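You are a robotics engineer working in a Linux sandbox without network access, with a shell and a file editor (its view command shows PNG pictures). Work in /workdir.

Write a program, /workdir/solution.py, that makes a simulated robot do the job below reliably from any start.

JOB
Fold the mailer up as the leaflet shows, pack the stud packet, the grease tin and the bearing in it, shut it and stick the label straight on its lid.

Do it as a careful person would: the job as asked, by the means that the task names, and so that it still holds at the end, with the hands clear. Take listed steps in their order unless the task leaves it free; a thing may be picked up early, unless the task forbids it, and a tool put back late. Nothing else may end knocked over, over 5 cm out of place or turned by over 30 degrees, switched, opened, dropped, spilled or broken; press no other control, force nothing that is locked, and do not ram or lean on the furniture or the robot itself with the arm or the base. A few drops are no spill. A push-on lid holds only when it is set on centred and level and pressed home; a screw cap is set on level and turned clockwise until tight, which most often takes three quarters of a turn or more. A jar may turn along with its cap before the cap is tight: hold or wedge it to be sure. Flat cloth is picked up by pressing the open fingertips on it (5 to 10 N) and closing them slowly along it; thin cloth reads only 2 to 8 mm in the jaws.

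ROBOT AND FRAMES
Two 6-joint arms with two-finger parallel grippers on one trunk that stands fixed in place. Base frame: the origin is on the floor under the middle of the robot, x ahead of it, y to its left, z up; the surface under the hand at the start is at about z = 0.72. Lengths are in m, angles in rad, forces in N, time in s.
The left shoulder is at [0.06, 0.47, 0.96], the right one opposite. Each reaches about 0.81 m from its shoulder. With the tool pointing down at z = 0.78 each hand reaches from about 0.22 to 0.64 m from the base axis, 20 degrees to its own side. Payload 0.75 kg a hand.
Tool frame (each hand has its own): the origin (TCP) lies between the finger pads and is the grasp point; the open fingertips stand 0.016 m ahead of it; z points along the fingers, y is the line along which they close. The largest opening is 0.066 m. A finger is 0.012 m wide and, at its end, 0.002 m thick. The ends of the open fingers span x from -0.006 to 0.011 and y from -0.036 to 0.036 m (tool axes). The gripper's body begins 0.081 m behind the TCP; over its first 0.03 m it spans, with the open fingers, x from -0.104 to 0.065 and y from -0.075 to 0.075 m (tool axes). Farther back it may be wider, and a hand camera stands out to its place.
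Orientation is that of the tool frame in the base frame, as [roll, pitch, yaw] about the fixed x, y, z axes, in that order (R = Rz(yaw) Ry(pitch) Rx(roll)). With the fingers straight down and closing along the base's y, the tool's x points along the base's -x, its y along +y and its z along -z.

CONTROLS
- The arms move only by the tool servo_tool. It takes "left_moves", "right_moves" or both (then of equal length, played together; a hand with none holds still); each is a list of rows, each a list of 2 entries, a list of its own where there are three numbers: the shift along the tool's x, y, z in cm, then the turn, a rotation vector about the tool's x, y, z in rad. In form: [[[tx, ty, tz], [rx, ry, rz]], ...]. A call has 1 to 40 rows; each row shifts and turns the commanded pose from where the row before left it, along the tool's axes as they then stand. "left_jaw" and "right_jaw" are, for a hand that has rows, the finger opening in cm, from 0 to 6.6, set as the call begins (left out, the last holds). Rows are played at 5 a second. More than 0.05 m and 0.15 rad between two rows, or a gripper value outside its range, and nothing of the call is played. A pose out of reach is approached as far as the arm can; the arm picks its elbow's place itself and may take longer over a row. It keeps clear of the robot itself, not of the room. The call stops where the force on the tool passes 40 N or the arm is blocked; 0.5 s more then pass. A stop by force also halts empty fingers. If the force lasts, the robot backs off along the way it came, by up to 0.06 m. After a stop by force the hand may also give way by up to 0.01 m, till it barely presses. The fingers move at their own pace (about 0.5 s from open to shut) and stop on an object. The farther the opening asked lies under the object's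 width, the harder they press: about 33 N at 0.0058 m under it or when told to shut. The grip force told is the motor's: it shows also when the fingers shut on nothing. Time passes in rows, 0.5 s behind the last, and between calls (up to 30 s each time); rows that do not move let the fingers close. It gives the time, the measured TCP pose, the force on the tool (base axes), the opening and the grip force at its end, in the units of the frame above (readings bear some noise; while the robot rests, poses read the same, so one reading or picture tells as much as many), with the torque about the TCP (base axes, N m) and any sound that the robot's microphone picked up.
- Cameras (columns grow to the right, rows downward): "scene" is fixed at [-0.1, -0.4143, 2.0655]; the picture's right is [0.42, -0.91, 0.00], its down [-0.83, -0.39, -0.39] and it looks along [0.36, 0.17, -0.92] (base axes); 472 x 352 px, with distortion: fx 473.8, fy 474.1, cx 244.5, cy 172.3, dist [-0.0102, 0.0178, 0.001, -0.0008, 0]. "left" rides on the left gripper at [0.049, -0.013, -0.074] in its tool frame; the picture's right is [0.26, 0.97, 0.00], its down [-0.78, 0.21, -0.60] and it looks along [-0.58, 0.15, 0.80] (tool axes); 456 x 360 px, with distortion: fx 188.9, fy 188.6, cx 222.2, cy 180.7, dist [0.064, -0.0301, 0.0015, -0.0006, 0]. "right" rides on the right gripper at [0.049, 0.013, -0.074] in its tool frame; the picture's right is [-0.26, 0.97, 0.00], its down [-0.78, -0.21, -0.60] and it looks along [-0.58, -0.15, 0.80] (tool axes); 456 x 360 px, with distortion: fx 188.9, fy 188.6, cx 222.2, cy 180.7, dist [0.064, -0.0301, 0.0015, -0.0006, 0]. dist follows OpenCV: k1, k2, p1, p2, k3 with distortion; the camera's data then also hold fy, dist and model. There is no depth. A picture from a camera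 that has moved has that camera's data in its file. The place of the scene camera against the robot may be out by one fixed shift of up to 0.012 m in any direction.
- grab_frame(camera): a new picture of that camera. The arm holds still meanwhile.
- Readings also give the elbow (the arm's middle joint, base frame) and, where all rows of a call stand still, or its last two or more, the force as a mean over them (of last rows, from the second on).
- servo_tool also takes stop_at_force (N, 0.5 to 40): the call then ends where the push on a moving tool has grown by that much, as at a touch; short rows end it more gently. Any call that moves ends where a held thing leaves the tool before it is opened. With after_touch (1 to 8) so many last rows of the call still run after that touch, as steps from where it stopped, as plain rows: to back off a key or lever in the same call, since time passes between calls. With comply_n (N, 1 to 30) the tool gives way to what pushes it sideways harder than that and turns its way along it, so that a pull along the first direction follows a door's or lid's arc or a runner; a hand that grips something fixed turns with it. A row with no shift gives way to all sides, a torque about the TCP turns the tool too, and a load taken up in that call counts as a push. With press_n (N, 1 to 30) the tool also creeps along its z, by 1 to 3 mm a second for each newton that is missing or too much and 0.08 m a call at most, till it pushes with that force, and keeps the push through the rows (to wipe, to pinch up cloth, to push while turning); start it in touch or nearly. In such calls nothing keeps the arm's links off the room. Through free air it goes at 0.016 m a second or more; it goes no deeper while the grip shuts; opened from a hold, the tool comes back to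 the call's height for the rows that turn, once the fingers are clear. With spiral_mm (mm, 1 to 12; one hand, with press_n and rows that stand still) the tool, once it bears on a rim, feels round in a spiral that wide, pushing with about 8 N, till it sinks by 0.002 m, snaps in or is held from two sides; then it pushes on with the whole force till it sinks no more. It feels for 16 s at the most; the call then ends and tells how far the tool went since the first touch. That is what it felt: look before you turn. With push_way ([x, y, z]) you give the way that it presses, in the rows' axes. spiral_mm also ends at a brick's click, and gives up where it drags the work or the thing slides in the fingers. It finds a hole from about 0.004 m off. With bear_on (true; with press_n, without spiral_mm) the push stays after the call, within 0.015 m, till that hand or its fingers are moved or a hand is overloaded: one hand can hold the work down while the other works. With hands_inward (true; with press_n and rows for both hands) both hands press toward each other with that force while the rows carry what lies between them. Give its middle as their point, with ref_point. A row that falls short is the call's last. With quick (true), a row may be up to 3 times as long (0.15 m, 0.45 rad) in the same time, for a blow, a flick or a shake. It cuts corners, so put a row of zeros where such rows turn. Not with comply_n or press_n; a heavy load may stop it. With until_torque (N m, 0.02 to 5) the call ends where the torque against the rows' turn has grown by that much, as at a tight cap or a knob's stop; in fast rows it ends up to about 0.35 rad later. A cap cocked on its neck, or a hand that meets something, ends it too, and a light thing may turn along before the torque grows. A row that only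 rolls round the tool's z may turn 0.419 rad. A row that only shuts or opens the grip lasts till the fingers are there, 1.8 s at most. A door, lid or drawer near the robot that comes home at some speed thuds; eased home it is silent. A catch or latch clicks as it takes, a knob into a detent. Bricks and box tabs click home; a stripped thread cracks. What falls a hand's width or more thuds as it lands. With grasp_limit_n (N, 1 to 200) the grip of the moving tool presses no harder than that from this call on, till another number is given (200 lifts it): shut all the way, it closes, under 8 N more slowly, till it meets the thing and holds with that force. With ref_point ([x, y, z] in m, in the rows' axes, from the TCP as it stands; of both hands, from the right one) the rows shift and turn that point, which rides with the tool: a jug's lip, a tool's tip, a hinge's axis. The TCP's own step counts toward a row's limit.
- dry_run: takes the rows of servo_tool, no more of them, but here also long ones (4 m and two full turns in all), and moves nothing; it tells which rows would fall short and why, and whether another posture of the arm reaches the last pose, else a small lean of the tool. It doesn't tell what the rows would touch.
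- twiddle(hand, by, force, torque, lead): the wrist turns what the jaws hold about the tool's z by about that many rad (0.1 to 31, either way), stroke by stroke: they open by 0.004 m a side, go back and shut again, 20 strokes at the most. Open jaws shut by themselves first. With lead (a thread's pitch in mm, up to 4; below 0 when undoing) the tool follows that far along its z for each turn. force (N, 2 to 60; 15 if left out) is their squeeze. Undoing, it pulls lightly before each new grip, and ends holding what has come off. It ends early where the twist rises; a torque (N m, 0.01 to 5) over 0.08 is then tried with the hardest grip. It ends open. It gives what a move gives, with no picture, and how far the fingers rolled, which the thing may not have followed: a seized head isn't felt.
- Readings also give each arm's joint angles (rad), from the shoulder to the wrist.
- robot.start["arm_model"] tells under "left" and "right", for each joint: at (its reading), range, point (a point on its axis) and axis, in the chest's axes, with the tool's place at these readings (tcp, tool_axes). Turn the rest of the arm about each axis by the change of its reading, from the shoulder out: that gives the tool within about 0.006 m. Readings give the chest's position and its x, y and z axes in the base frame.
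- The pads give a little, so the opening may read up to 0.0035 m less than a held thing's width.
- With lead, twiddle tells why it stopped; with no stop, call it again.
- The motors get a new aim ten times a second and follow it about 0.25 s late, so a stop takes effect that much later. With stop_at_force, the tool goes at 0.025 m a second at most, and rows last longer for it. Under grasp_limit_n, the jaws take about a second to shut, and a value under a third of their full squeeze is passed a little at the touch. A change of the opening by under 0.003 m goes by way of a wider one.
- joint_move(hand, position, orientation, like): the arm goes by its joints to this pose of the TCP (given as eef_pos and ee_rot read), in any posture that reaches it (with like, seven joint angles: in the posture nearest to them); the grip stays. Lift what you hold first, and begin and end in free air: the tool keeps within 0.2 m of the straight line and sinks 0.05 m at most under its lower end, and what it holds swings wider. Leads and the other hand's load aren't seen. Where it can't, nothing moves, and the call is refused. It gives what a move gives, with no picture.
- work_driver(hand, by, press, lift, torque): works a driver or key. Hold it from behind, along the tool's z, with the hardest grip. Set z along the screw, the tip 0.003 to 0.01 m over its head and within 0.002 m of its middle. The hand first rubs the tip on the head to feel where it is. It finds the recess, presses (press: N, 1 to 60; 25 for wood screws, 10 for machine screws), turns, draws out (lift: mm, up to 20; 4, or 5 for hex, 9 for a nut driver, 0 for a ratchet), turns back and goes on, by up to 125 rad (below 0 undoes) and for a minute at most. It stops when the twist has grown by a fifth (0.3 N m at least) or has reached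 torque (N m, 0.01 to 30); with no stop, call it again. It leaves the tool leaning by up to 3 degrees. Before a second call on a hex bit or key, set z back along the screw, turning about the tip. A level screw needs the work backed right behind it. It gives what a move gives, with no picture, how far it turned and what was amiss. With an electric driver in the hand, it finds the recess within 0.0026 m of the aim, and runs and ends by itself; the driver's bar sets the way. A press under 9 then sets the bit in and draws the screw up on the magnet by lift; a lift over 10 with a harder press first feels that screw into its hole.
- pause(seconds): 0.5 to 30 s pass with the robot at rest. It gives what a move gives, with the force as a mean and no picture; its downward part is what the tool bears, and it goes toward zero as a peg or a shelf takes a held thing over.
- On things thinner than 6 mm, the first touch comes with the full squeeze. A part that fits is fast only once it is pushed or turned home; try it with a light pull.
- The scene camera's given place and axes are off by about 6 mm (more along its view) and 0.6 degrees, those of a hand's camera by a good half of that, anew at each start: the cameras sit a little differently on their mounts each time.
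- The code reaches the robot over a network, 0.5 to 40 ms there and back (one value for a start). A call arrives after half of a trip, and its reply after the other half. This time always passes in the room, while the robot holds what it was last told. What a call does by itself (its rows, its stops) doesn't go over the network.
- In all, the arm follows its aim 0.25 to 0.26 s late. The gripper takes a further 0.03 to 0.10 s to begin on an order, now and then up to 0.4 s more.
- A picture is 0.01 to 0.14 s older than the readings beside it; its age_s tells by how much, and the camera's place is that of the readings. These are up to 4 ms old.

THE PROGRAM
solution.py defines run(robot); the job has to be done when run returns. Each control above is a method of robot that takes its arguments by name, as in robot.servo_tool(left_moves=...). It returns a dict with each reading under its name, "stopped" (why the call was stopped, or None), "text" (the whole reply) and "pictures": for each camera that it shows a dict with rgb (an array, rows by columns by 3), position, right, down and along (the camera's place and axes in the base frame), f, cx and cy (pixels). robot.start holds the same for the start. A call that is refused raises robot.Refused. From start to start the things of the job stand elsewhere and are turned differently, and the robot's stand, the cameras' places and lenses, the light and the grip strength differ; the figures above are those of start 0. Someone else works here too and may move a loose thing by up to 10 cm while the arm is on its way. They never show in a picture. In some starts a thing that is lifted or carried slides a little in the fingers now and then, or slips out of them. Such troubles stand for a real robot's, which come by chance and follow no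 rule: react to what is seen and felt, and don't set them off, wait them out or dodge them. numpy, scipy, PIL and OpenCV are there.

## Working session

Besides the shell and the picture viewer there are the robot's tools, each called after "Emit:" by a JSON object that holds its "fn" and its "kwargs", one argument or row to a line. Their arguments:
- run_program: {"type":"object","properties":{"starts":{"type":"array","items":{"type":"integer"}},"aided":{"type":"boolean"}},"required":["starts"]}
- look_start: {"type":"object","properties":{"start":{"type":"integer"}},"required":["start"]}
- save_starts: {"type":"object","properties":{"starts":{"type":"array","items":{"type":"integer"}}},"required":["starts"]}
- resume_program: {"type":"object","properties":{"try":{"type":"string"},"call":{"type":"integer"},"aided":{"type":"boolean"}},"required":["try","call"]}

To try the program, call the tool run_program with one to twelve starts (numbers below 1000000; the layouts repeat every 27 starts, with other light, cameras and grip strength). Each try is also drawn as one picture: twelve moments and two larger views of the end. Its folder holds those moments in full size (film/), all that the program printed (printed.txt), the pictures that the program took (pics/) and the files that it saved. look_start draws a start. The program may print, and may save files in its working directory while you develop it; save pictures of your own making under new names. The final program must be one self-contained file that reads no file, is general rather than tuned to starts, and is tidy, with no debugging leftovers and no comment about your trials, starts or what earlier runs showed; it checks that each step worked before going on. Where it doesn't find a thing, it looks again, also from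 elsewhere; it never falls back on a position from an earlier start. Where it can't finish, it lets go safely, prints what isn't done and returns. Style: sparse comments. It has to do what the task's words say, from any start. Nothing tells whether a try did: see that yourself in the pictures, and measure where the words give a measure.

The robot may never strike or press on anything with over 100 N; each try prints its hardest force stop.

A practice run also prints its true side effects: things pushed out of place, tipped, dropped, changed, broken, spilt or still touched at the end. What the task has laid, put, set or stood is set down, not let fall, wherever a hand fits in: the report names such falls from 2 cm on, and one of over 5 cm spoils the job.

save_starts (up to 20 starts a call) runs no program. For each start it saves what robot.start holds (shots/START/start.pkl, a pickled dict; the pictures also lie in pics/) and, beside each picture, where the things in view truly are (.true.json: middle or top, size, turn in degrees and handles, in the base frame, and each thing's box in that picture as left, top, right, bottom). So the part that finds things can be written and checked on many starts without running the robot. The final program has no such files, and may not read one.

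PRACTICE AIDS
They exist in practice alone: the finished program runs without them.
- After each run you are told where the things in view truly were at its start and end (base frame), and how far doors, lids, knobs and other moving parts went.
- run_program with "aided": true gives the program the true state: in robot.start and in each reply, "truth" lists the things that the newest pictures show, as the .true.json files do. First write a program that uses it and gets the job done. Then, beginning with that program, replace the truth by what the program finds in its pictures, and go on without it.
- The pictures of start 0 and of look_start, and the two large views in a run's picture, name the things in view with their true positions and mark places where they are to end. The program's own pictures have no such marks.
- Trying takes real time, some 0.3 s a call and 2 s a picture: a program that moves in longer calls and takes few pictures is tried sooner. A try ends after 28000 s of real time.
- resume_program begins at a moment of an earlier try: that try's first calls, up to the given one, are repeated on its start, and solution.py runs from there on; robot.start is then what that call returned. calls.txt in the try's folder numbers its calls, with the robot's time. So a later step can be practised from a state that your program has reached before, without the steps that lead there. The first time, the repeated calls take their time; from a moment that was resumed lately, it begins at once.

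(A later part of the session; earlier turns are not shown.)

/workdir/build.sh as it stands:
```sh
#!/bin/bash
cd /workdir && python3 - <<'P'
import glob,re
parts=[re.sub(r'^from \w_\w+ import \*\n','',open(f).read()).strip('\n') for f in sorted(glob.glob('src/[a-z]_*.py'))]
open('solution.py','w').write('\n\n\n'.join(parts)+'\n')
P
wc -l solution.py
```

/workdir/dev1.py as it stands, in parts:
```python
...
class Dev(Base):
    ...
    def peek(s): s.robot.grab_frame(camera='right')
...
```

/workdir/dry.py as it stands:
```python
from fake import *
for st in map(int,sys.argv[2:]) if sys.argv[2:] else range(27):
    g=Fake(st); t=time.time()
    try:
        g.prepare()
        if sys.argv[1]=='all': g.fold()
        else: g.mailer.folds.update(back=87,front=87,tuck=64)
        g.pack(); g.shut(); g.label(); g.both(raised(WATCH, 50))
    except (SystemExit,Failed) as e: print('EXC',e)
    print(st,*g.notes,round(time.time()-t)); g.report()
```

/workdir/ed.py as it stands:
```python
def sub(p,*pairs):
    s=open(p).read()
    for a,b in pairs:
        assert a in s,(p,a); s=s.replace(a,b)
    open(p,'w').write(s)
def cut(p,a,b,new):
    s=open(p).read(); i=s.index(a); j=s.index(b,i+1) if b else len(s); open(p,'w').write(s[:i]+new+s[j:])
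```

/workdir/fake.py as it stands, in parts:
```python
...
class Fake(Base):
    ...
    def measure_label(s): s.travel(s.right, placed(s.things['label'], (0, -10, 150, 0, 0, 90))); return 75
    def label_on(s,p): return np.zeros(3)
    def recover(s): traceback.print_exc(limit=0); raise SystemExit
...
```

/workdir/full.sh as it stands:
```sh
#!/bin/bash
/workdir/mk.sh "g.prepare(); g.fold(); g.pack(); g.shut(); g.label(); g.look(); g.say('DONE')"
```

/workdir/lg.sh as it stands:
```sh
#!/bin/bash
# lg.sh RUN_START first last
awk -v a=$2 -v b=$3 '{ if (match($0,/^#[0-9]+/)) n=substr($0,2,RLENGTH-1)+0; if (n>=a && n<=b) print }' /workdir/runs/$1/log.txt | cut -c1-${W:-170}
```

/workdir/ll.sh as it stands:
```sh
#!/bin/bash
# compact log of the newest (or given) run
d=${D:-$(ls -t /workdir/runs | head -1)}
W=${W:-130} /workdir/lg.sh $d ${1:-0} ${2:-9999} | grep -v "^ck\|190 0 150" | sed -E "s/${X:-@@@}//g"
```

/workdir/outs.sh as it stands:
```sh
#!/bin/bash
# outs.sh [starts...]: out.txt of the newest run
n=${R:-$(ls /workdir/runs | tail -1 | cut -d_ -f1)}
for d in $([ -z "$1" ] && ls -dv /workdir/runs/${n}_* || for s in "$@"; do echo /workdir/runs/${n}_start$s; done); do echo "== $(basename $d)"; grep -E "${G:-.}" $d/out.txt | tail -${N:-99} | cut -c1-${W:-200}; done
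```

```bash
cd /workdir && ./ll.sh | head -70
```

```text
#514 L(-8 82 175) e(3 -2 2) F(-3 -7 2) o29 M(0 0 0) bw=83 lbe=89 llw=95 lwt=80 riw=97 rlw=94 row=90 rwt=82 tf=61 gr(410 24 11 -144
#515 L(-8 20 156) e(2 -1 2) F(-2 -5 2) o29 M(0 -1 0) bw=91 liw=100 low=90 l=15 
#516 L(-8 47 161) e(0 0 3) F(-2 -5 2) o29 M(0 -1 0) l=10 
#517 L(-158 67 179) e(0 2 1) F(1 6 -3) o29 M(0 -1 0) rbe=90 rfe=89 
#518 L(-180 0 100) e(0 -1 2) F(1 -3 2) R(180 0 100) e(-2 -1 0) F(-1 2 2) M(0 -1 0) 
#519 L(-180 0 100) e(0 0 2) F(0 -2 3) R(180 0 100) e(-2 -1 0) F(-1 1 2) M(0 -1 0) 
look#525 t997 (0.95) (380 51 -90) e(0 0 0) bw 91? l 11? tf 62? rfe 89/73 rwt 82/65 lfe 89/81 lwt 80/70
#526 L(-8 42 171) e(3 -2 3) F(-3 -5 1) M(0 0 0) 
#527 L(-8 21 132) e(1 0 -1) F(4 4 -1) M(0 0 0) fw=87 l=16 tf=90 
#529 L(-8 19 123) e(1 -4 -4) F(2 2 2) o54 M(0 -1 0) l=23 tf=118 
#531 L(-8 7 115) e(-3 3 -2) F(3 5 2) o53 M(0 -2 0) tf=122 
#533 L(-8 -3 104) e(-3 6 2) F(3 5 1) o53 M(0 -2 1) l=30 gr(406 25 11 -144) 
#535 L(-8 -11 91) e(-2 6 4) F(0 3 4) o53 M(0 -2 1) l=40 tf=124 
#537 L(-8 -15 78) e(-1 5 5) F(-2 1 8) o54 M(0 -2 1) l=54 
#539 L(-8 -21 89) e(-4 7 -2) F(-2 0 6) M(0 -2 0) l=64 tf=102 
#541 L(-8 -23 81) e(-4 -4 -10) F(0 0 5) M(0 -2 0) fw=85 l=91 tf=88 
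#543 L(-8 -24 73) e(-2 -3 -2) F(-2 -1 15) M(0 -2 0) 
#545 L(-8 -24 73) e(-2 -4 -3) F(-1 -1 23) M(0 -2 0) 
#547 L(-8 -24 93) e(0 -3 -1) F(1 1 -2) M(0 -2 0) 
#548 L(-138 -24 153) e(-1 1 3) F(3 4 -2) M(0 -2 0) 
#549 L(-180 0 100) e(0 1 1) F(-1 -3 2) R(180 0 100) e(-1 -1 0) F(0 1 2) M(0 -2 0) 
#550 L(-180 0 100) e(0 1 1) F(-1 -2 2) R(180 0 100) e(-2 -1 -1) F(-1 0 1) M(0 -2 0) 
look#556 t1031 (0.96) (379 52 -89) e(0 0 1) l 91/87 tf 82? rfe 89/71 rwt 82/64 lfe 89/79
```

```bash
cd /workdir && python3 - <<'E'
from ed import *
sub('build.sh',("parts=[re.sub(r'^from \\w_\\w+ import \\*\\n',''","parts=[re.sub(r'^from \\w_\\w+ import \\*\\n| *self.peek\\(.*\\n',''"))
sub('fake.py',("    def label_on(s,p)","    def peek(s,*a): pass\n    def label_on(s,p)"))
E
timeout 550 python3 dry.py no 1 3 18 21 2>&1 | cut -c1-200 | tail -30; ./full.sh
```

```text
1 grl(0 -35) >(380 -140) bel(12 -72) >(315 -57) stl(0 28) >(250 -153) grl(-8 -140) bel(-8 -127) stl(-8 -153) 8
('prepare/clear_table/park/park/bear', 'left') (64 7 25 41 45 -8 37)
('prepare/clear_table/park/park', 'left') (177 7 31 49 45 -9 51)
('label/lay_label/peel', 'right') (1 189 545 55 122 -13 137)
time 402.7 calls 170 pics 50
3 grl(12 2) >(315 53) bel(0 54) >(380 -140) stl(12 -114) >(250 57) grl(-8 -127) bel(-8 -150) stl(-15 -123) 8
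('prepare/clear_table/park/park/bear', 'left') (12 6 25 27 45 -8 35)
time 367.3 calls 156 pics 44
18 grl(0 76) >(380 130) stl(12 7) >(315 53) bel(-15 37) >(250 117) grl(-15 -120) bel(-15 -123) stl(-15 -127) 9
('prepare/clear_table/park/park/bear', 'left') (15 6 13 38 21 -6 40)
('prepare/clear_table/park/park', 'left') (182 7 31 49 33 -7 68)
time 364.6 calls 155 pics 44
21 grl(0 1) >(380 -140) bel(0 -94) >(315 -137) stl(0 -92) >(250 -153) grl(-8 -140) bel(-8 -127) stl(-8 -153) 8
('prepare/clear_table/park/park/bear', 'left') (24 7 9 27 45 -7 53)
('prepare/clear_table/park/park', 'left') (177 7 31 62 45 -9 51)
time 359.0 calls 155 pics 44
```

Emit:
{"fn": "run_program", "kwargs": {
  "starts": [1,3,8,14,18,20,21,24],
  "aided": true
}}

```text
start 1: the program ran to its end; ended at 1012 s after 641 calls; force stops 1, the hardest at 46 N; side effects: none; picture: runs/072_start1/film.png
truly, at the start (base frame, m): mailer middle [0.423, -0.119, 0.721], turned 144.0 degrees; stud packet middle [0.329, 0.122, 0.728], turned 27.0 degrees; mailer inside top [0.421, -0.122, 0.723], turned 144.0 degrees; grease tin middle [0.534, 0.143, 0.728], turned 141.0 degrees; bearing middle [0.527, 0.051, 0.728], turned 105.0 degrees; label middle [0.251, -0.434, 0.795], turned -124.0 degrees; mailer left back ear middle [0.463, -0.247, 0.721], turned to 0.0 degrees (shut 90.0, open 0.0); mailer left lid wing middle [0.409, -0.309, 0.721], turned to 0.0 degrees (shut 90.0, open 0.0); mailer left wall top middle [0.547, -0.208, 0.721], turned to -0.0 degrees (shut 90.0, open 0.0); mailer left outer wall middle [0.52, -0.188, 0.721], turned to -0.0 degrees (shut 90.0, open 0.0); mailer left inner wall middle [0.574, -0.227, 0.721], turned to -0.0 degrees (shut 90.0,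 open 0.0); mailer back wall middle [0.375, -0.185, 0.721], turned to -0.0 degrees (shut 90.0, open 0.0); mailer lid middle [0.328, -0.251, 0.721], turned to -0.0 degrees (shut 90.0, open 0.0); leaflet middle [0.553, -0.529, 0.863], turned -87.0 degrees; mailer tuck flap middle [0.284, -0.313, 0.721], turned to -0.0 degrees (shut 90.0, open 0.0); mailer left front ear middle [0.558, -0.116, 0.721], turned to -0.0 degrees (shut 90.0, open 0.0)
truly, at the end (base frame, m): mailer middle [0.394, 0.04, 0.721], turned -96.0 degrees; stud packet middle [0.574, 0.392, 0.728], turned -139.0 degrees; mailer inside top [0.398, 0.04, 0.723], turned -96.0 degrees; bearing middle [0.577, 0.263, 0.728], turned 164.0 degrees; label middle [0.251, -0.434, 0.795], turned -124.0 degrees; mailer right inner wall middle [0.376, -0.128, 0.76], turned to 49.3 degrees (shut 90.0, open 0.0); mailer left lid wing middle [0.478, 0.131, 0.83], turned to -5.6 degrees (shut 90.0, open 0.0); mailer right lid wing middle [0.455, -0.066, 0.831], turned to -1.4 degrees (shut 90.0, open 0.0); mailer right wall top middle [0.378, -0.111, 0.733], turned to 1.0 degrees (shut 90.0, open 0.0); mailer left inner wall middle [0.414, 0.225, 0.723], turned to -0.0 degrees (shut 90.0, open 0.0); mailer left wall top middle [0.41, 0.192, 0.722], turned to -0.0 degrees (shut 90.0, open 0.0); mailer left front ear middle [0.365, 0.135, 0.755], turned to 72.9 degrees (shut 90.0, open 0.0); mailer left back ear middle [0.438, 0.125, 0.754], turned to 78.5 degrees (shut 90.0, open 0.0); mailer right back ear middle [0.419, -0.052, 0.754], turned to 80.0 degrees (shut 90.0, open 0.0); mailer right front ear middle [0.347, -0.042, 0.756], turned to 86.9 degrees (shut 90.0, open 0.0); mailer right outer wall middle [0.381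, -0.078, 0.727], turned to 10.4 degrees (shut 90.0, open 0.0)
truly, parts that move: mailer left back ear turns from 90 (shut) to 0 (open) degrees: 0 at the start, -5.1 to 141.7 on the way, 78.5 at the end; mailer left lid wing turns from 90 (shut) to 0 (open) degrees: 0 at the start, -25.5 to 39.6 on the way, -5.6 at the end; mailer left wall top turns from 90 (shut) to 0 (open) degrees: -0 at the start, -0 to -0 on the way, -0 at the end; mailer left outer wall turns from 90 (shut) to 0 (open) degrees: -0 at the start, -0 to 2.7 on the way, 0.7 at the end; mailer left inner wall turns from 90 (shut) to 0 (open) degrees: -0 at the start, -0 to -0 on the way, -0 at the end; mailer back wall turns from 90 (shut) to 0 (open) degrees: -0 at the start, -0.1 to 92.8 on the way, 91.4 at the end; mailer lid turns from 90 (shut) to 0 (open) degrees: -0 at the start, -6.1 to 2.2 on the way, -0.9 at the end; mailer tuck flap turns from 90 (shut) to 0 (open) degrees: -0 at the start, -0 to 0.4 on the way, 0.2 at the end

start 3: the program ran to its end; ended at 1199 s after 677 calls; force stops 0; side effects: none; picture: runs/072_start3/film.png
truly, at the start (base frame, m): mailer middle [0.33, -0.152, 0.721], turned -88.0 degrees; stud packet middle [0.259, 0.191, 0.728], turned -110.0 degrees; mailer inside top [0.334, -0.152, 0.723], turned -88.0 degrees; grease tin middle [0.545, 0.089, 0.728], turned 156.0 degrees; bearing middle [0.472, 0.043, 0.728], turned 2.0 degrees; label middle [0.25, -0.481, 0.795], turned -111.0 degrees; mailer left inner wall middle [0.325, 0.034, 0.721], turned to -0.0 degrees (shut 90.0, open 0.0); mailer left wall top middle [0.326, 0.001, 0.721], turned to -0.0 degrees (shut 90.0, open 0.0); mailer left outer wall middle [0.327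, -0.033, 0.721], turned to -0.0 degrees (shut 90.0, open 0.0); mailer left back ear middle [0.408, -0.042, 0.721], turned to 0.0 degrees (shut 90.0, open 0.0); mailer right back ear middle [0.414, -0.257, 0.721], turned to 0.0 degrees (shut 90.0, open 0.0); mailer left front ear middle [0.246, -0.047, 0.721], turned to -0.0 degrees (shut 90.0, open 0.0); mailer right lid wing middle [0.495, -0.246, 0.721], turned to 0.0 degrees (shut 90.0, open 0.0); mailer right outer wall middle [0.334, -0.271, 0.721], turned to -0.0 degrees (shut 90.0, open 0.0); mailer right wall top middle [0.335, -0.305, 0.721], turned to -0.0 degrees (shut 90.0, open 0.0); leaflet middle [0.575, -0.486, 0.863], turned -101.0 degrees
truly, at the end (base frame, m): label middle [0.273, -0.448, 0.795], turned -124.0 degrees; mailer lid middle [0.376, 0.05, 0.78], turned to 91.4 degrees (shut 90.0, open 0.0); mailer left wall top middle [0.377, 0.135, 0.783], turned to 88.9 degrees (shut 90.0, open 0.0); mailer right wall top middle [0.375, -0.035, 0.783], turned to 88.9 degrees (shut 90.0, open 0.0); mailer back wall middle [0.427, 0.049, 0.752], turned to 91.3 degrees (shut 90.0, open 0.0); mailer tuck flap middle [0.327, 0.05, 0.751], turned to 88.1 degrees (shut 90.0, open 0.0); mailer front wall middle [0.324, 0.05, 0.752], turned to 87.7 degrees (shut 90.0, open 0.0); mailer left inner wall middle [0.377, 0.131, 0.753], turned to 90.4 degrees (shut 90.0, open 0.0); mailer right lid wing middle [0.376, -0.025, 0.758], turned to 94.9 degrees (shut 90.0, open 0.0); mailer right inner wall middle [0.375, -0.032, 0.753], turned to 90.4 degrees (shut 90.0, open 0.0); mailer right outer wall middle [0.375, -0.039, 0.752], turned to 89.5 degrees (shut 90.0, open 0.0); label feeder middle [0.311, -0.474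, 0.757], turned -124.0 degrees; leaflet middle [0.575, -0.486, 0.863], turned -101.0 degrees
truly, parts that move: mailer left inner wall turns from 90 (shut) to 0 (open) degrees: -0 at the start, -0 to 111 on the way, 90.4 at the end; mailer left wall top turns from 90 (shut) to 0 (open) degrees: -0 at the start, -0.4 to 91.8 on the way, 88.9 at the end; mailer left outer wall turns from 90 (shut) to 0 (open) degrees: -0 at the start, -0.4 to 90.6 on the way, 89.5 at the end; mailer left back ear turns from 90 (shut) to 0 (open) degrees: 0 at the start, -4.5 to 161.5 on the way, 89.5 at the end; mailer right back ear turns from 90 (shut) to 0 (open) degrees: 0 at the start, -4.5 to 152.1 on the way, 89.5 at the end; mailer left front ear turns from 90 (shut) to 0 (open) degrees: -0 at the start, -10.2 to 166.2 on the way, 89.4 at the end; mailer right lid wing turns from 90 (shut) to 0 (open) degrees: 0 at the start, -7.2 to 172 on the way, 94.9 at the end; mailer right outer wall turns from 90 (shut) to 0 (open) degrees: -0 at the start, -2.9 to 90.4 on the way, 89.5 at the end

start 8: the program ran to its end; ended at 1179 s after 673 calls; force stops 0; side effects: none; picture: runs/072_start8/film.png
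truly, at the start (base frame, m): mailer middle [0.261, -0.126, 0.721], turned -96.0 degrees; stud packet middle [0.537, 0.092, 0.728], turned -168.0 degrees; mailer inside top [0.265, -0.127, 0.723], turned -96.0 degrees; grease tin middle [0.477, 0.227, 0.728], turned -127.0 degrees; bearing middle [0.232, 0.26, 0.728], turned 16.0 degrees; label middle [0.352, -0.443, 0.795], turned -72.0 degrees; mailer right lid wing middle [0.412, -0.242, 0.721], turned to 0.0 degrees (shut 90.0, open 0.0); mailer right back ear middle [0.329, -0.242, 0.721], turned to 0.0 degrees (shut 90.0, open 0.0); mailer lid middle [0.422, -0.144, 0.721], turned to -0.0 degrees (shut 90.0, open 0.0); mailer tuck flap middle [0.498, -0.152, 0.721], turned to -0.0 degrees (shut 90.0, open 0.0); label feeder middle [0.395, -0.43, 0.757], turned -72.0 degrees; mailer back wall middle [0.342, -0.135, 0.721], turned to -0.0 degrees (shut 90.0, open 0.0); mailer right outer wall middle [0.248, -0.245, 0.721], turned to -0.0 degrees (shut 90.0, open 0.0); mailer right wall top middle [0.244, -0.278, 0.721], turned to -0.0 degrees (shut 90.0, open 0.0); mailer right inner wall middle [0.241, -0.311, 0.721], turned to -0.0 degrees (shut 90.0, open 0.0); mailer left lid wing middle [0.433, -0.045, 0.721], turned to 0.0 degrees (shut 90.0, open 0.0)
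truly, at the end (base frame, m): label middle [0.387, 0.03, 0.782], turned -89.0 degrees; mailer right wall top middle [0.388, -0.034, 0.783], turned to 86.0 degrees (shut 90.0, open 0.0); mailer left wall top middle [0.386, 0.136, 0.783], turned to 88.3 degrees (shut 90.0, open 0.0); mailer right outer wall middle [0.388, -0.038, 0.752], turned to 89.6 degrees (shut 90.0, open 0.0); mailer left outer wall middle [0.385, 0.139, 0.752], turned to 89.5 degrees (shut 90.0, open 0.0); mailer right inner wall middle [0.388, -0.031, 0.753], turned to 93.3 degrees (shut 90.0, open 0.0); mailer right lid wing middle [0.389, -0.024, 0.758], turned to 95.0 degrees (shut 90.0, open 0.0); mailer left lid wing middle [0.387, 0.126, 0.758], turned to 93.4 degrees (shut 90.0, open 0.0); mailer left inner wall middle [0.386, 0.132, 0.753], turned to 91.0 degrees (shut 90.0, open 0.0); mailer lid middle [0.387, 0.051, 0.78], turned to 91.4 degrees (shut 90.0, open 0.0); mailer front wall middle [0.333, 0.05, 0.752], turned to 86.9 degrees (shut 90.0, open 0.0); mailer back wall middle [0.437, 0.051, 0.752], turned to 91.3 degrees (shut 90.0, open 0.0); spacer bush middle [0.358, 0.5, 0.731], turned -90.0 degrees; label feeder middle [0.395, -0.429, 0.757], turned -73.0 degrees; punch plate middle [0.258, 0.51, 0.746], turned -90.0 degrees; spacer bush middle [0.358, 0.57, 0.731], turned -90.0 degrees
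truly, parts that move: mailer right lid wing turns from 90 (shut) to 0 (open) degrees: 0 at the start, -6.8 to 172 on the way, 95 at the end; mailer right back ear turns from 90 (shut) to 0 (open) degrees: 0 at the start, -3.6 to 154.1 on the way, 89.5 at the end; mailer lid turns from 90 (shut) to 0 (open) degrees: -0 at the start, -3 to 91.5 on the way, 91.4 at the end; mailer tuck flap turns from 90 (shut) to 0 (open) degrees: -0 at the start, -0 to 124.4 on the way, 88.1 at the end; mailer back wall turns from 90 (shut) to 0 (open) degrees: -0 at the start, -0 to 91.3 on the way, 91.3 at the end; mailer right outer wall turns from 90 (shut) to 0 (open) degrees: -0 at the start, -3.7 to 90.5 on the way, 89.6 at the end; mailer right wall top turns from 90 (shut) to 0 (open) degrees: -0 at the start, -0.8 to 89.1 on the way, 86 at the end; mailer right inner wall turns from 90 (shut) to 0 (open) degrees: -0 at the start, -0 to 120.1 on the way, 93.3 at the end

start 14: the program ran to its end; ended at 639 s after 367 calls; force stops 0; side effects: none; picture: runs/072_start14/film.png
truly, at the start (base frame, m): mailer middle [0.318, -0.216, 0.721], turned -79.0 degrees; stud packet middle [0.334, 0.094, 0.728], turned 142.0 degrees; mailer inside top [0.322, -0.216, 0.723], turned -79.0 degrees; grease tin middle [0.509, 0.23, 0.728], turned -134.0 degrees; bearing middle [0.427, 0.039, 0.728], turned 144.0 degrees; label middle [0.236, -0.539, 0.795], turned -98.0 degrees; leaflet middle [0.535, -0.544, 0.863], turned -89.0 degrees; mailer right inner wall middle [0.354, -0.399, 0.721], turned to -0.0 degrees (shut 90.0, open 0.0); mailer right wall top middle [0.348, -0.366, 0.721], turned to -0.0 degrees (shut 90.0, open 0.0); mailer left inner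 wall middle [0.282, -0.034, 0.721], turned to -0.0 degrees (shut 90.0, open 0.0); mailer right outer wall middle [0.341, -0.333, 0.721], turned to -0.0 degrees (shut 90.0, open 0.0); mailer left wall top middle [0.288, -0.067, 0.721], turned to -0.0 degrees (shut 90.0, open 0.0); mailer right back ear middle [0.418, -0.306, 0.721], turned to 0.0 degrees (shut 90.0, open 0.0); label feeder middle [0.281, -0.546, 0.757], turned -98.0 degrees; mailer left outer wall middle [0.295, -0.1, 0.721], turned to -0.0 degrees (shut 90.0, open 0.0); mailer right front ear middle [0.26, -0.338, 0.721], turned to -0.0 degrees (shut 90.0, open 0.0)
truly, at the end (base frame, m): mailer middle [0.393, 0.137, 0.721], turned -90.0 degrees; stud packet middle [0.581, 0.248, 0.728], turned 24.0 degrees; mailer inside top [0.397, 0.137, 0.723], turned -90.0 degrees; grease tin middle [0.586, 0.382, 0.728], turned 85.0 degrees; bearing middle [0.586, 0.317, 0.728], turned 146.0 degrees; label middle [0.236, -0.539, 0.795], turned -98.0 degrees; mailer right inner wall middle [0.393, -0.023, 0.781], turned to 35.2 degrees (shut 90.0, open 0.0); mailer left lid wing middle [0.491, 0.236, 0.822], turned to 1.4 degrees (shut 90.0, open 0.0); mailer right lid wing middle [0.491, 0.038, 0.822], turned to 1.1 degrees (shut 90.0, open 0.0); mailer right wall top middle [0.393, -0.008, 0.753], turned to 1.4 degrees (shut 90.0, open 0.0); mailer left back ear middle [0.437, 0.227, 0.757], turned to 77.2 degrees (shut 90.0, open 0.0); mailer left front ear middle [0.352, 0.22, 0.756], turned to 93.7 degrees (shut 90.0, open 0.0); mailer right front ear middle [0.353, 0.051, 0.757], turned to 87.6 degrees (shut 90.0, open 0.0); mailer tuck flap middle [0.524, 0.137, 0.891], turned to 0.2 degrees (shut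 90.0, open 0.0); mailer right back ear middle [0.436, 0.051, 0.757], turned to 86.8 degrees (shut 90.0, open 0.0); mailer left inner wall middle [0.392, 0.323, 0.722], turned to -0.0 degrees (shut 90.0, open 0.0)
truly, parts that move: mailer right inner wall turns from 90 (shut) to 0 (open) degrees: -0 at the start, -0 to 57.3 on the way, 35.2 at the end; mailer right wall top turns from 90 (shut) to 0 (open) degrees: -0 at the start, -0.5 to 13.4 on the way, 1.4 at the end; mailer left inner wall turns from 90 (shut) to 0 (open) degrees: -0 at the start, -0 to 0.1 on the way, -0 at the end; mailer right outer wall turns from 90 (shut) to 0 (open) degrees: -0 at the start, -3.4 to 65.4 on the way, 28.6 at the end; mailer left wall top turns from 90 (shut) to 0 (open) degrees: -0 at the start, -0 to 0.3 on the way, 0 at the end; mailer right back ear turns from 90 (shut) to 0 (open) degrees: 0 at the start, -4.8 to 156.9 on the way, 86.8 at the end; mailer left outer wall turns from 90 (shut) to 0 (open) degrees: -0 at the start, -0 to 1.5 on the way, 0 at the end; mailer right front ear turns from 90 (shut) to 0 (open) degrees: -0 at the start, -10 to 157.9 on the way, 87.6 at the end

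start 18: the program ran to its end; ended at 1214 s after 739 calls; force stops 3, the hardest at 44 N; side effects: none; picture: runs/072_start18/film.png
truly, at the start (base frame, m): mailer middle [0.274, -0.11, 0.721], turned -110.0 degrees; stud packet middle [0.51, 0.053, 0.728], turned 8.0 degrees; mailer inside top [0.278, -0.112, 0.723], turned -110.0 degrees; grease tin middle [0.42, 0.308, 0.728], turned -88.0 degrees; bearing middle [0.242, 0.115, 0.728], turned 168.0 degrees; label middle [0.233, -0.448, 0.795], turned -99.0 degrees; mailer left inner wall middle [0.339, 0.064, 0.721], turned to -0.0 degrees (shut 90.0, open 0.0); mailer left wall top middle [0.328, 0.033, 0.721], turned to -0.0 degrees (shut 90.0, open 0.0); mailer right back ear middle [0.312, -0.239, 0.721], turned to 0.0 degrees (shut 90.0, open 0.0); mailer right lid wing middle [0.392, -0.26, 0.721], turned to 0.0 degrees (shut 90.0, open 0.0); mailer left outer wall middle [0.316, 0.001, 0.721], turned to -0.0 degrees (shut 90.0, open 0.0); mailer back wall middle [0.351, -0.139, 0.721], turned to -0.0 degrees (shut 90.0, open 0.0); mailer lid middle [0.427, -0.167, 0.721], turned to -0.0 degrees (shut 90.0, open 0.0); mailer left front ear middle [0.237, 0.019, 0.721], turned to -0.0 degrees (shut 90.0, open 0.0); mailer right outer wall middle [0.233, -0.222, 0.721], turned to -0.0 degrees (shut 90.0, open 0.0); mailer right wall top middle [0.221, -0.253, 0.721], turned to -0.0 degrees (shut 90.0, open 0.0)
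truly, at the end (base frame, m): label middle [0.233, -0.449, 0.795], turned -99.0 degrees; mailer lid middle [0.365, 0.076, 0.787], turned to 83.3 degrees (shut 90.0, open 0.0); mailer left wall top middle [0.388, 0.158, 0.783], turned to 88.3 degrees (shut 90.0, open 0.0); mailer tuck flap middle [0.317, 0.09, 0.765], turned to 94.0 degrees (shut 90.0, open 0.0); mailer left lid wing middle [0.384, 0.149, 0.765], turned to 94.4 degrees (shut 90.0, open 0.0); mailer right wall top middle [0.341, -0.006, 0.783], turned to 87.5 degrees (shut 90.0, open 0.0); mailer back wall middle [0.414, 0.062, 0.752], turned to 91.3 degrees (shut 90.0, open 0.0); mailer front wall middle [0.312, 0.091, 0.751], turned to 83.3 degrees (shut 90.0, open 0.0); mailer right lid wing middle [0.343, 0.004, 0.765], turned to 94.2 degrees (shut 90.0, open 0.0); mailer left inner wall middle [0.387, 0.154, 0.753], turned to 91.0 degrees (shut 90.0, open 0.0); mailer right inner wall middle [0.343, -0.002, 0.753], turned to 91.8 degrees (shut 90.0, open 0.0); label feeder middle [0.278, -0.456, 0.757], turned -99.0 degrees; mailer right outer wall middle [0.341, -0.009, 0.752], turned to 89.5 degrees (shut 90.0, open 0.0); leaflet middle [0.599, -0.511, 0.863], turned -85.0 degrees; spacer bush middle [0.358, 0.5, 0.731], turned -90.0 degrees
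truly, parts that move: mailer left inner wall turns from 90 (shut) to 0 (open) degrees: -0 at the start, -0 to 110.9 on the way, 91 at the end; mailer left wall top turns from 90 (shut) to 0 (open) degrees: -0 at the start, -0.3 to 91.5 on the way, 88.3 at the end; mailer right back ear turns from 90 (shut) to 0 (open) degrees: 0 at the start, -4.2 to 156.6 on the way, 89.5 at the end; mailer right lid wing turns from 90 (shut) to 0 (open) degrees: 0 at the start, -6.6 to 172 on the way, 94.2 at the end; mailer left outer wall turns from 90 (shut) to 0 (open) degrees: -0 at the start, -0.2 to 90.5 on the way, 89.5 at the end; mailer back wall turns from 90 (shut) to 0 (open) degrees: -0 at the start, -0 to 91.3 on the way, 91.3 at the end; mailer lid turns from 90 (shut) to 0 (open) degrees: -0 at the start, -3 to 91.4 on the way, 83.3 at the end; mailer left front ear turns from 90 (shut) to 0 (open) degrees: -0 at the start, -10.7 to 170.7 on the way, 89.5 at the end

start 20: the program ran to its end; ended at 913 s after 606 calls; force stops 0; side effects: none; picture: runs/072_start20/film.png
truly, at the start (base frame, m): mailer middle [0.312, -0.093, 0.721], turned -106.0 degrees; stud packet middle [0.539, 0.233, 0.728], turned 145.0 degrees; mailer inside top [0.315, -0.094, 0.723], turned -106.0 degrees; grease tin middle [0.222, 0.139, 0.728], turned 31.0 degrees; bearing middle [0.398, 0.243, 0.728], turned -99.0 degrees; label middle [0.38, -0.383, 0.795], turned -105.0 degrees; mailer left inner wall middle [0.363, 0.085, 0.721], turned to -0.0 degrees (shut 90.0, open 0.0); mailer left wall top middle [0.354, 0.054, 0.721], turned to -0.0 degrees (shut 90.0, open 0.0); mailer left outer wall middle [0.344, 0.021, 0.721], turned to -0.0 degrees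 (shut 90.0, open 0.0); mailer left front ear middle [0.264, 0.032, 0.721], turned to -0.0 degrees (shut 90.0, open 0.0); mailer right outer wall middle [0.279, -0.208, 0.721], turned to -0.0 degrees (shut 90.0, open 0.0); mailer right back ear middle [0.36, -0.219, 0.721], turned to 0.0 degrees (shut 90.0, open 0.0); mailer back wall middle [0.391, -0.116, 0.721], turned to -0.0 degrees (shut 90.0, open 0.0); mailer right wall top middle [0.27, -0.24, 0.721], turned to -0.0 degrees (shut 90.0, open 0.0); mailer left back ear middle [0.419, -0.012, 0.721], turned to 0.0 degrees (shut 90.0, open 0.0); mailer right front ear middle [0.205, -0.175, 0.721], turned to -0.0 degrees (shut 90.0, open 0.0)
truly, at the end (base frame, m): mailer middle [0.403, 0.017, 0.721], turned -110.0 degrees; stud packet middle [0.583, 0.385, 0.728], turned 41.0 degrees; mailer inside top [0.406, 0.016, 0.723], turned -110.0 degrees; grease tin middle [0.587, 0.318, 0.728], turned 148.0 degrees; bearing middle [0.583, 0.252, 0.728], turned -108.0 degrees; label middle [0.38, -0.383, 0.795], turned -105.0 degrees; mailer right lid wing middle [0.437, -0.1, 0.831], turned to -1.4 degrees (shut 90.0, open 0.0); mailer right inner wall middle [0.348, -0.135, 0.774], turned to 46.8 degrees (shut 90.0, open 0.0); mailer left front ear middle [0.392, 0.125, 0.756], turned to 55.8 degrees (shut 90.0, open 0.0); mailer right wall top middle [0.353, -0.122, 0.745], turned to 2.3 degrees (shut 90.0, open 0.0); mailer right back ear middle [0.406, -0.075, 0.754], turned to 87.7 degrees (shut 90.0, open 0.0); mailer left lid wing middle [0.504, 0.086, 0.83], turned to -2.6 degrees (shut 90.0, open 0.0); mailer left inner wall middle [0.465, 0.192, 0.722], turned to -0.0 degrees (shut 90.0, open 0.0); mailer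 right outer wall middle [0.363, -0.093, 0.733], turned to 21.2 degrees (shut 90.0, open 0.0); mailer left wall top middle [0.454, 0.161, 0.722], turned to 0.0 degrees (shut 90.0, open 0.0); mailer tuck flap middle [0.484, -0.012, 0.906], turned to 0.1 degrees (shut 90.0, open 0.0)
truly, parts that move: mailer left inner wall turns from 90 (shut) to 0 (open) degrees: -0 at the start, -0 to 0.1 on the way, -0 at the end; mailer left wall top turns from 90 (shut) to 0 (open) degrees: -0 at the start, -0 to 0.1 on the way, 0 at the end; mailer left outer wall turns from 90 (shut) to 0 (open) degrees: -0 at the start, -0 to 2.6 on the way, 0.5 at the end; mailer left front ear turns from 90 (shut) to 0 (open) degrees: -0 at the start, -11.7 to 125.6 on the way, 55.8 at the end; mailer right outer wall turns from 90 (shut) to 0 (open) degrees: -0 at the start, -1.9 to 56.6 on the way, 21.2 at the end; mailer right back ear turns from 90 (shut) to 0 (open) degrees: 0 at the start, -4.4 to 157.6 on the way, 87.7 at the end; mailer back wall turns from 90 (shut) to 0 (open) degrees: -0 at the start, -0.1 to 92.8 on the way, 92.3 at the end; mailer right wall top turns from 90 (shut) to 0 (open) degrees: -0 at the start, -0.6 to 15.1 on the way, 2.3 at the end

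start 21: the program ran to its end; ended at 1149 s after 648 calls; force stops 0; side effects: none; picture: runs/072_start21/film.png
truly, at the start (base frame, m): mailer middle [0.258, -0.075, 0.721], turned -103.0 degrees; stud packet middle [0.277, 0.275, 0.728], turned 90.0 degrees; mailer inside top [0.262, -0.076, 0.723], turned -103.0 degrees; grease tin middle [0.48, 0.131, 0.728], turned 3.0 degrees; bearing middle [0.392, 0.319, 0.728], turned 155.0 degrees; label middle [0.228, -0.466, 0.795], turned -53.0 degrees; mailer left inner wall middle [0.3, 0.106, 0.721], turned to -0.0 degrees (shut 90.0, open 0.0); mailer left wall top middle [0.292, 0.073, 0.721], turned to -0.0 degrees (shut 90.0, open 0.0); mailer left back ear middle [0.36, 0.011, 0.721], turned to 0.0 degrees (shut 90.0, open 0.0); mailer left outer wall middle [0.285, 0.04, 0.721], turned to -0.0 degrees (shut 90.0, open 0.0); mailer left lid wing middle [0.438, -0.016, 0.721], turned to 0.0 degrees (shut 90.0, open 0.0); mailer left front ear middle [0.203, 0.047, 0.721], turned to -0.0 degrees (shut 90.0, open 0.0); mailer right back ear middle [0.312, -0.198, 0.721], turned to 0.0 degrees (shut 90.0, open 0.0); mailer back wall middle [0.338, -0.094, 0.721], turned to -0.0 degrees (shut 90.0, open 0.0); mailer right lid wing middle [0.393, -0.209, 0.721], turned to 0.0 degrees (shut 90.0, open 0.0); mailer lid middle [0.416, -0.112, 0.721], turned to -0.0 degrees (shut 90.0, open 0.0)
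truly, at the end (base frame, m): label middle [0.376, 0.037, 0.783], turned -88.0 degrees; mailer left wall top middle [0.372, 0.144, 0.783], turned to 87.4 degrees (shut 90.0, open 0.0); mailer right wall top middle [0.377, -0.027, 0.783], turned to 87.0 degrees (shut 90.0, open 0.0); mailer left outer wall middle [0.372, 0.147, 0.752], turned to 89.5 degrees (shut 90.0, open 0.0); mailer right outer wall middle [0.378, -0.03, 0.752], turned to 89.5 degrees (shut 90.0, open 0.0); mailer left inner wall middle [0.372, 0.14, 0.753], turned to 91.9 degrees (shut 90.0, open 0.0); mailer left lid wing middle [0.374, 0.134, 0.758], turned to 94.9 degrees (shut 90.0, open 0.0); mailer right inner wall middle [0.377, -0.023, 0.753], turned to 92.3 degrees (shut 90.0, open 0.0); mailer right lid wing middle [0.378, -0.017, 0.758], turned to 94.7 degrees (shut 90.0, open 0.0); mailer lid middle [0.375, 0.058, 0.78], turned to 91.4 degrees (shut 90.0, open 0.0); mailer tuck flap middle [0.326, 0.057, 0.751], turned to 88.1 degrees (shut 90.0, open 0.0); mailer front wall middle [0.321, 0.057, 0.752], turned to 85.8 degrees (shut 90.0, open 0.0); mailer back wall middle [0.426, 0.06, 0.752], turned to 91.2 degrees (shut 90.0, open 0.0); staking punch middle [0.393, 0.486, 0.757], turned -90.0 degrees; staking punch middle [0.393, 0.532, 0.757], turned -90.0 degrees; spacer bush middle [0.308, 0.55, 0.731], turned -90.0 degrees
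truly, parts that move: mailer left inner wall turns from 90 (shut) to 0 (open) degrees: -0 at the start, -0 to 109.2 on the way, 91.9 at the end; mailer left wall top turns from 90 (shut) to 0 (open) degrees: -0 at the start, -1 to 91.8 on the way, 87.4 at the end; mailer left back ear turns from 90 (shut) to 0 (open) degrees: 0 at the start, -3.7 to 160.9 on the way, 89.5 at the end; mailer left outer wall turns from 90 (shut) to 0 (open) degrees: -0 at the start, -0.1 to 90.5 on the way, 89.5 at the end; mailer left lid wing turns from 90 (shut) to 0 (open) degrees: 0 at the start, -15.2 to 172 on the way, 94.9 at the end; mailer left front ear turns from 90 (shut) to 0 (open) degrees: -0 at the start, -13.2 to 165.6 on the way, 89.4 at the end; mailer right back ear turns from 90 (shut) to 0 (open) degrees: 0 at the start, -3.7 to 153.9 on the way, 89.5 at the end; mailer back wall turns from 90 (shut) to 0 (open) degrees: -0 at the start, -0.1 to 91.3 on the way, 91.2 at the end

start 24: the program ran to its end; ended at 1133 s after 653 calls; force stops 0; side effects: none; picture: runs/072_start24/film.png
truly, at the start (base frame, m): mailer middle [0.319, -0.187, 0.721], turned -89.0 degrees; stud packet middle [0.252, 0.126, 0.728], turned -154.0 degrees; mailer inside top [0.323, -0.187, 0.723], turned -89.0 degrees; grease tin middle [0.348, 0.083, 0.728], turned 125.0 degrees; bearing middle [0.57, 0.077, 0.728], turned 94.0 degrees; label middle [0.221, -0.482, 0.795], turned -93.0 degrees; mailer right back ear middle [0.401, -0.293, 0.721], turned to 0.0 degrees (shut 90.0, open 0.0); mailer right lid wing middle [0.483, -0.284, 0.721], turned to 0.0 degrees (shut 90.0, open 0.0); mailer right outer wall middle [0.32, -0.306, 0.721], turned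 to -0.0 degrees (shut 90.0, open 0.0); mailer right wall top middle [0.321, -0.34, 0.721], turned to -0.0 degrees (shut 90.0, open 0.0); mailer right inner wall middle [0.321, -0.372, 0.721], turned to -0.0 degrees (shut 90.0, open 0.0); mailer back wall middle [0.401, -0.186, 0.721], turned to -0.0 degrees (shut 90.0, open 0.0); mailer lid middle [0.481, -0.184, 0.721], turned to -0.0 degrees (shut 90.0, open 0.0); mailer left inner wall middle [0.316, -0.001, 0.721], turned to -0.0 degrees (shut 90.0, open 0.0); leaflet middle [0.52, -0.549, 0.863], turned -88.0 degrees; mailer left wall top middle [0.317, -0.034, 0.721], turned to -0.0 degrees (shut 90.0, open 0.0)
truly, at the end (base frame, m): mailer middle [0.271, 0.136, 0.721], turned -102.0 degrees; stud packet middle [0.284, 0.168, 0.731], turned -7.0 degrees; mailer inside top [0.275, 0.135, 0.723], turned -102.0 degrees; bearing middle [0.25, 0.114, 0.731], turned 68.0 degrees; label middle [0.221, -0.482, 0.795], turned -93.0 degrees; mailer left wall top middle [0.289, 0.22, 0.783], turned to 88.8 degrees (shut 90.0, open 0.0); mailer right wall top middle [0.253, 0.053, 0.783], turned to 88.6 degrees (shut 90.0, open 0.0); mailer left outer wall middle [0.289, 0.223, 0.752], turned to 89.5 degrees (shut 90.0, open 0.0); mailer right outer wall middle [0.252, 0.05, 0.752], turned to 89.5 degrees (shut 90.0, open 0.0); mailer left lid wing middle [0.286, 0.21, 0.763], turned to 94.8 degrees (shut 90.0, open 0.0); mailer right lid wing middle [0.254, 0.062, 0.763], turned to 93.0 degrees (shut 90.0, open 0.0); mailer right inner wall middle [0.254, 0.057, 0.753], turned to 90.8 degrees (shut 90.0, open 0.0); staking punch middle [0.443, 0.386, 0.757], turned -90.0 degrees; spacer bush middle [0.358, 0.45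, 0.731], turned -90.0 degrees; punch plate middle [0.258, 0.46, 0.746], turned -90.0 degrees; mailer lid middle [0.271, 0.136, 0.785], turned to 85.8 degrees (shut 90.0, open 0.0)
truly, parts that move: mailer right back ear turns from 90 (shut) to 0 (open) degrees: 0 at the start, -4 to 152.4 on the way, 89.5 at the end; mailer right lid wing turns from 90 (shut) to 0 (open) degrees: 0 at the start, -5.8 to 172 on the way, 93 at the end; mailer right outer wall turns from 90 (shut) to 0 (open) degrees: -0 at the start, -2.9 to 90.4 on the way, 89.5 at the end; mailer right wall top turns from 90 (shut) to 0 (open) degrees: -0 at the start, -0.7 to 98.4 on the way, 88.6 at the end; mailer right inner wall turns from 90 (shut) to 0 (open) degrees: -0 at the start, -0 to 105.5 on the way, 90.8 at the end; mailer back wall turns from 90 (shut) to 0 (open) degrees: -0 at the start, -0.1 to 91.3 on the way, 91.3 at the end; mailer lid turns from 90 (shut) to 0 (open) degrees: -0 at the start, -3 to 91.4 on the way, 85.8 at the end; mailer left inner wall turns from 90 (shut) to 0 (open) degrees: -0 at the start, -0 to 109.6 on the way, 90.5 at the end
```

```bash
cd /workdir; G='RECOVER|EXC|DONE|again|packed.*False|label#|notice|!#' N=12 W=190 ./outs.sh
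```

```text
== 072_start1
  again#45 grease tin (540 128 0)
  !#369 stopped in row 4 (right hand): the force on the tool passed its limit at 46 N (the readings are from after the stop); the commanded pose is now the me
RECOVER#369 Failed('stopped in row 4 (right hand): the force on the tool passed its limit at 46 N (the readings are from after the stop); the commanded pose is no ['in_place:102', 'step:344'
EXC Failed("the right side wall hasn't locked") [('run', 5), ('fold', 18), ('lock_side', 357), ('attempt', 104), ('achieve', 173)]
== 072_start3
  again#61 bearing (471 44 0)
  again#68 bearing (471 42 0)
label#605 None la(523 -112 75 -24) [0.795, 0.796]
RECOVER#605 Failed("the label isn't in the fingers") ['lay_label:62']
label#617 None la(523 -112 75 -24) [0.795, 0.796]
label#635 None la(511 -102 75 -28) [0.795, 0.796]
RECOVER#635 Failed("the label isn't in the fingers") ['lay_label:62']
label#647 None la(511 -102 75 -28) [0.795, 0.796]
label#665 None la(500 -94 75 -33) [0.795, 0.796]
RECOVER#665 Failed("the label isn't in the fingers") ['lay_label:62']
label#677 None la(500 -94 75 -33) [0.795, 0.796]
EXC Failed("the label isn't on the lid") [('run', 5), ('label', 86), ('achieve', 173)]
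== 072_start8
  again#80 bearing (231 256 0)
  notice grease tin (568 377 0) e (-17 -3)
  notice stud packet (560 241 208) e (-26 -8 1)
  again#100 grease tin (580 380 0)
label#636 [ 2.6 -1.  -0.9] la(22 -2 80 -2)t23 [0.788, 0.811]
label#648 [ 0.3  1.9 -0.3] la(21 0 63 0)t3 [0.781, 0.784]
label#669 [ 0.4  1.4 -0.4] la(21 0 62 0)t3 [0.781, 0.784]
DONE
== 072_start14
EXC Failed("the mailer wasn't found") [('run', 5), ('fold', 18), ('lock_side', 357), ('attempt', 104), ('achieve', 171), ('locked', 352), ('look', 61), ('look', 116)]
== 072_start18
  packed grease tin False gr(27 2 11 -3) be(-212 171 8 113) st(-275 166 8 147)
  !#692 stopped in row 1 (right hand): the force on the tool passed its limit at 44 N (the readings are from after the stop); the commanded pose is now the me
RECOVER#692 Failed('stopped in row 1 (right hand): the force on the tool passed its limit at 44 N (the readings are from after the stop); the commanded pose is no ['lay_label:56', 'peel:40',
label#703 None la(541 18 75 7) [0.795, 0.796]
  !#709 stopped in row 1 (right hand): the force on the tool passed its limit at 44 N (the readings are from after the stop); the commanded pose is now the me
RECOVER#709 Failed('stopped in row 1 (right hand): the force on the tool passed its limit at 44 N (the readings are from after the stop); the commanded pose is no ['lay_label:56', 'peel:40',
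label#720 None la(541 18 75 7) [0.795, 0.796]
  !#728 stopped in row 6 (right hand): the force on the tool passed its limit at 43 N (the readings are from after the stop); the commanded pose is now the me
RECOVER#728 Failed('stopped in row 6 (right hand): the force on the tool passed its limit at 43 N (the readings are from after the stop); the commanded pose is no ['lay_label:56', 'peel:41']
label#739 None la(541 18 75 7) [0.795, 0.796]
EXC Failed("the label isn't on the lid") [('run', 5), ('label', 86), ('achieve', 173)]
== 072_start20
EXC Failed("the right side wall hasn't locked") [('run', 5), ('fold', 18), ('lock_side', 357), ('attempt', 104), ('achieve', 173)]
== 072_start21
  again#468 grease tin (516 352 0)
label#611 [-0.4  1.5 -2.2] la(19 0 77 -3)t24 [0.785, 0.809]
label#623 [ 1.4  2.2 -0.4] la(21 0 63 0)t3 [0.781, 0.784]
label#644 [ 1.4  1.9 -0.5] la(21 0 63 0)t3 [0.781, 0.784]
DONE
== 072_start24
  !#653 m can: row 29 (row 29: the arm would meet the robot's body; short by 0.004 m and 0.052 rad)
EXC Failed('a hand fell short of its aim') [('run', 5), ('shut', 440), ('achieve', 171), ('<lambda>', 440), ('lid_beyond', 437), ('look', 61), ('look', 108), ('work', 26), ('move', 306)]
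```

```bash
cd /workdir; for s in 1 14 20; do echo == $s; awk '/look#2[4-9]|look#3|look#4[0-3]/' runs/072_start$s/out.txt | sed -E 's/ t[0-9]+ / /' | cut -c1-150 | head -14; done
```

```text
== 1
look#255 (0.88) (337 58 -90) e(1 1 -1) bw 73? llw 2
look#264 (0.93) (385 25 -90) e(0 0 -1)
look#282 (0.94) (385 27 -90) e(0 0 -1) fw 76? bw 67? rfe 87/90 rbe 87/98
look#300 (0.96) (388 22 -94) e(0 0 -2) fw 70? rbe 87/97 lfe 73/82 lbe 78/87
look#315 (0.97) (387 23 -93) e(0 0 -1) rbe 87/95 riw 6
look#330 (0.96) (384 28 -92) e(0 0 -1) rbe 87/94 riw 15
look#336 (0.94) (385 28 -92) e(1 0 -1) bw 79 rbe 94? lbe 91/84
look#340 (0.94) (386 28 -93) e(2 0 -2) bw 88 lfe 71/78 llw -18/-11
look#344 (0.93) (387 27 -93) e(1 1 -1) fw 80 lfe 71/78 llw -25/-11
look#348 (0.93) (393 25 -94) e(1 1 -2) lfe 71/78 llw -24/-11
look#352 (0.95) (401 23 -96) e(1 1 -1) lfe 70/79 llw -20/-11
look#356 (0.93) (414 21 -100) e(1 0 -2) lfe 70/79 llw -16/-11
look#363 (0.92) (417 26 -101) e(1 -1 -1) row 21? lfe 70/79 llw -8/-11
look#381 (0.88) (449 92 -109) e(1 -3 -1) bw 81? riw 60/18 lbe 78/85 llw -1/-4
== 14
look#257 (0.96) (385 20 -93) e(0 0 0) fw 69? bw 63? rbe 87/96 lfe 71/27 lbe 88? llw -2
look#270 (0.94) (384 19 -93) e(0 0 0) rbe 87/94 lfe 94/99 lbe 78/88
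look#285 (0.95) (383 19 -93) e(0 0 0) riw 10 lbe 78/85
look#291 (0.94) (381 20 -93) e(0 1 0) fw 77 bw 70 rbe 94?
look#295 (0.94) (381 20 -93) e(0 1 0) bw 81
look#299 (0.91) (382 20 -93) e(1 1 0) bw 92
look#303 (0.92) (382 20 -93) e(0 1 0)
look#307 (0.93) (386 18 -93) e(0 0 0)
look#311 (0.93) (392 17 -93) e(0 1 0)
look#320 (0.84) (397 22 -96) e(0 1 -1) row 24?
look#367 (0.21 0.22 0.53) (398 142 -93) e(-5 5 -3) fw 70/79 bw 64/69 rbe 87/92 row 77? rwt 1/85 riw 35/94 lbe 77/85
== 20
look#244 (0.95) (384 28 -90) e(0 0 0) fw 74? bw 66? rfe 87 rbe 88/98
look#262 (0.94) (388 24 -93) e(1 -1 0) bw 62? rbe 88/96 lfe 71/87 lbe 80/93
look#277 (0.94) (386 28 -92) e(1 0 0) riw 12 lfe 71/85 lbe 80/90
look#283 (0.93) (386 28 -92) e(1 0 0) bw 72 rbe 95? lfe 71/83 lbe 84/90
look#287 (0.93) (389 27 -92) e(0 0 0) bw 85 lfe 70/82 lbe 82/90
look#291 (0.89) (391 26 -92) e(1 1 0) fw 78 bw 90 lfe 68/81 lbe 81/90
look#295 (0.89) (397 23 -92) e(1 1 -1) lfe 66/81 lbe 80/90
look#299 (0.92) (411 17 -89) e(1 1 0) lfe 60/80 lbe 78/90
look#303 (0.92) (425 12 -88) e(0 0 -1) lfe 60/79 lbe 79/90
look#312 (0.90) (425 14 -90) e(0 1 -1) row 25? lfe 60/77 lbe 80/90
look#324 (0.84) (431 23 -94) e(0 -1 0) fw 71? bw 81? rfe 78/85 rwt 4/0 riw 56/13 lfe 66/75 lbe 80/88
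look#332 (0.94) (430 23 -94) e(0 -1 0) rbe 88/94 riw 56/65
look#341 (0.93) (378 25 -90) e(1 0 -1) fw 86?
look#347 (0.90) (379 27 -90) e(1 1 -1) bw 88 rbe 94? lbe 87/83
```

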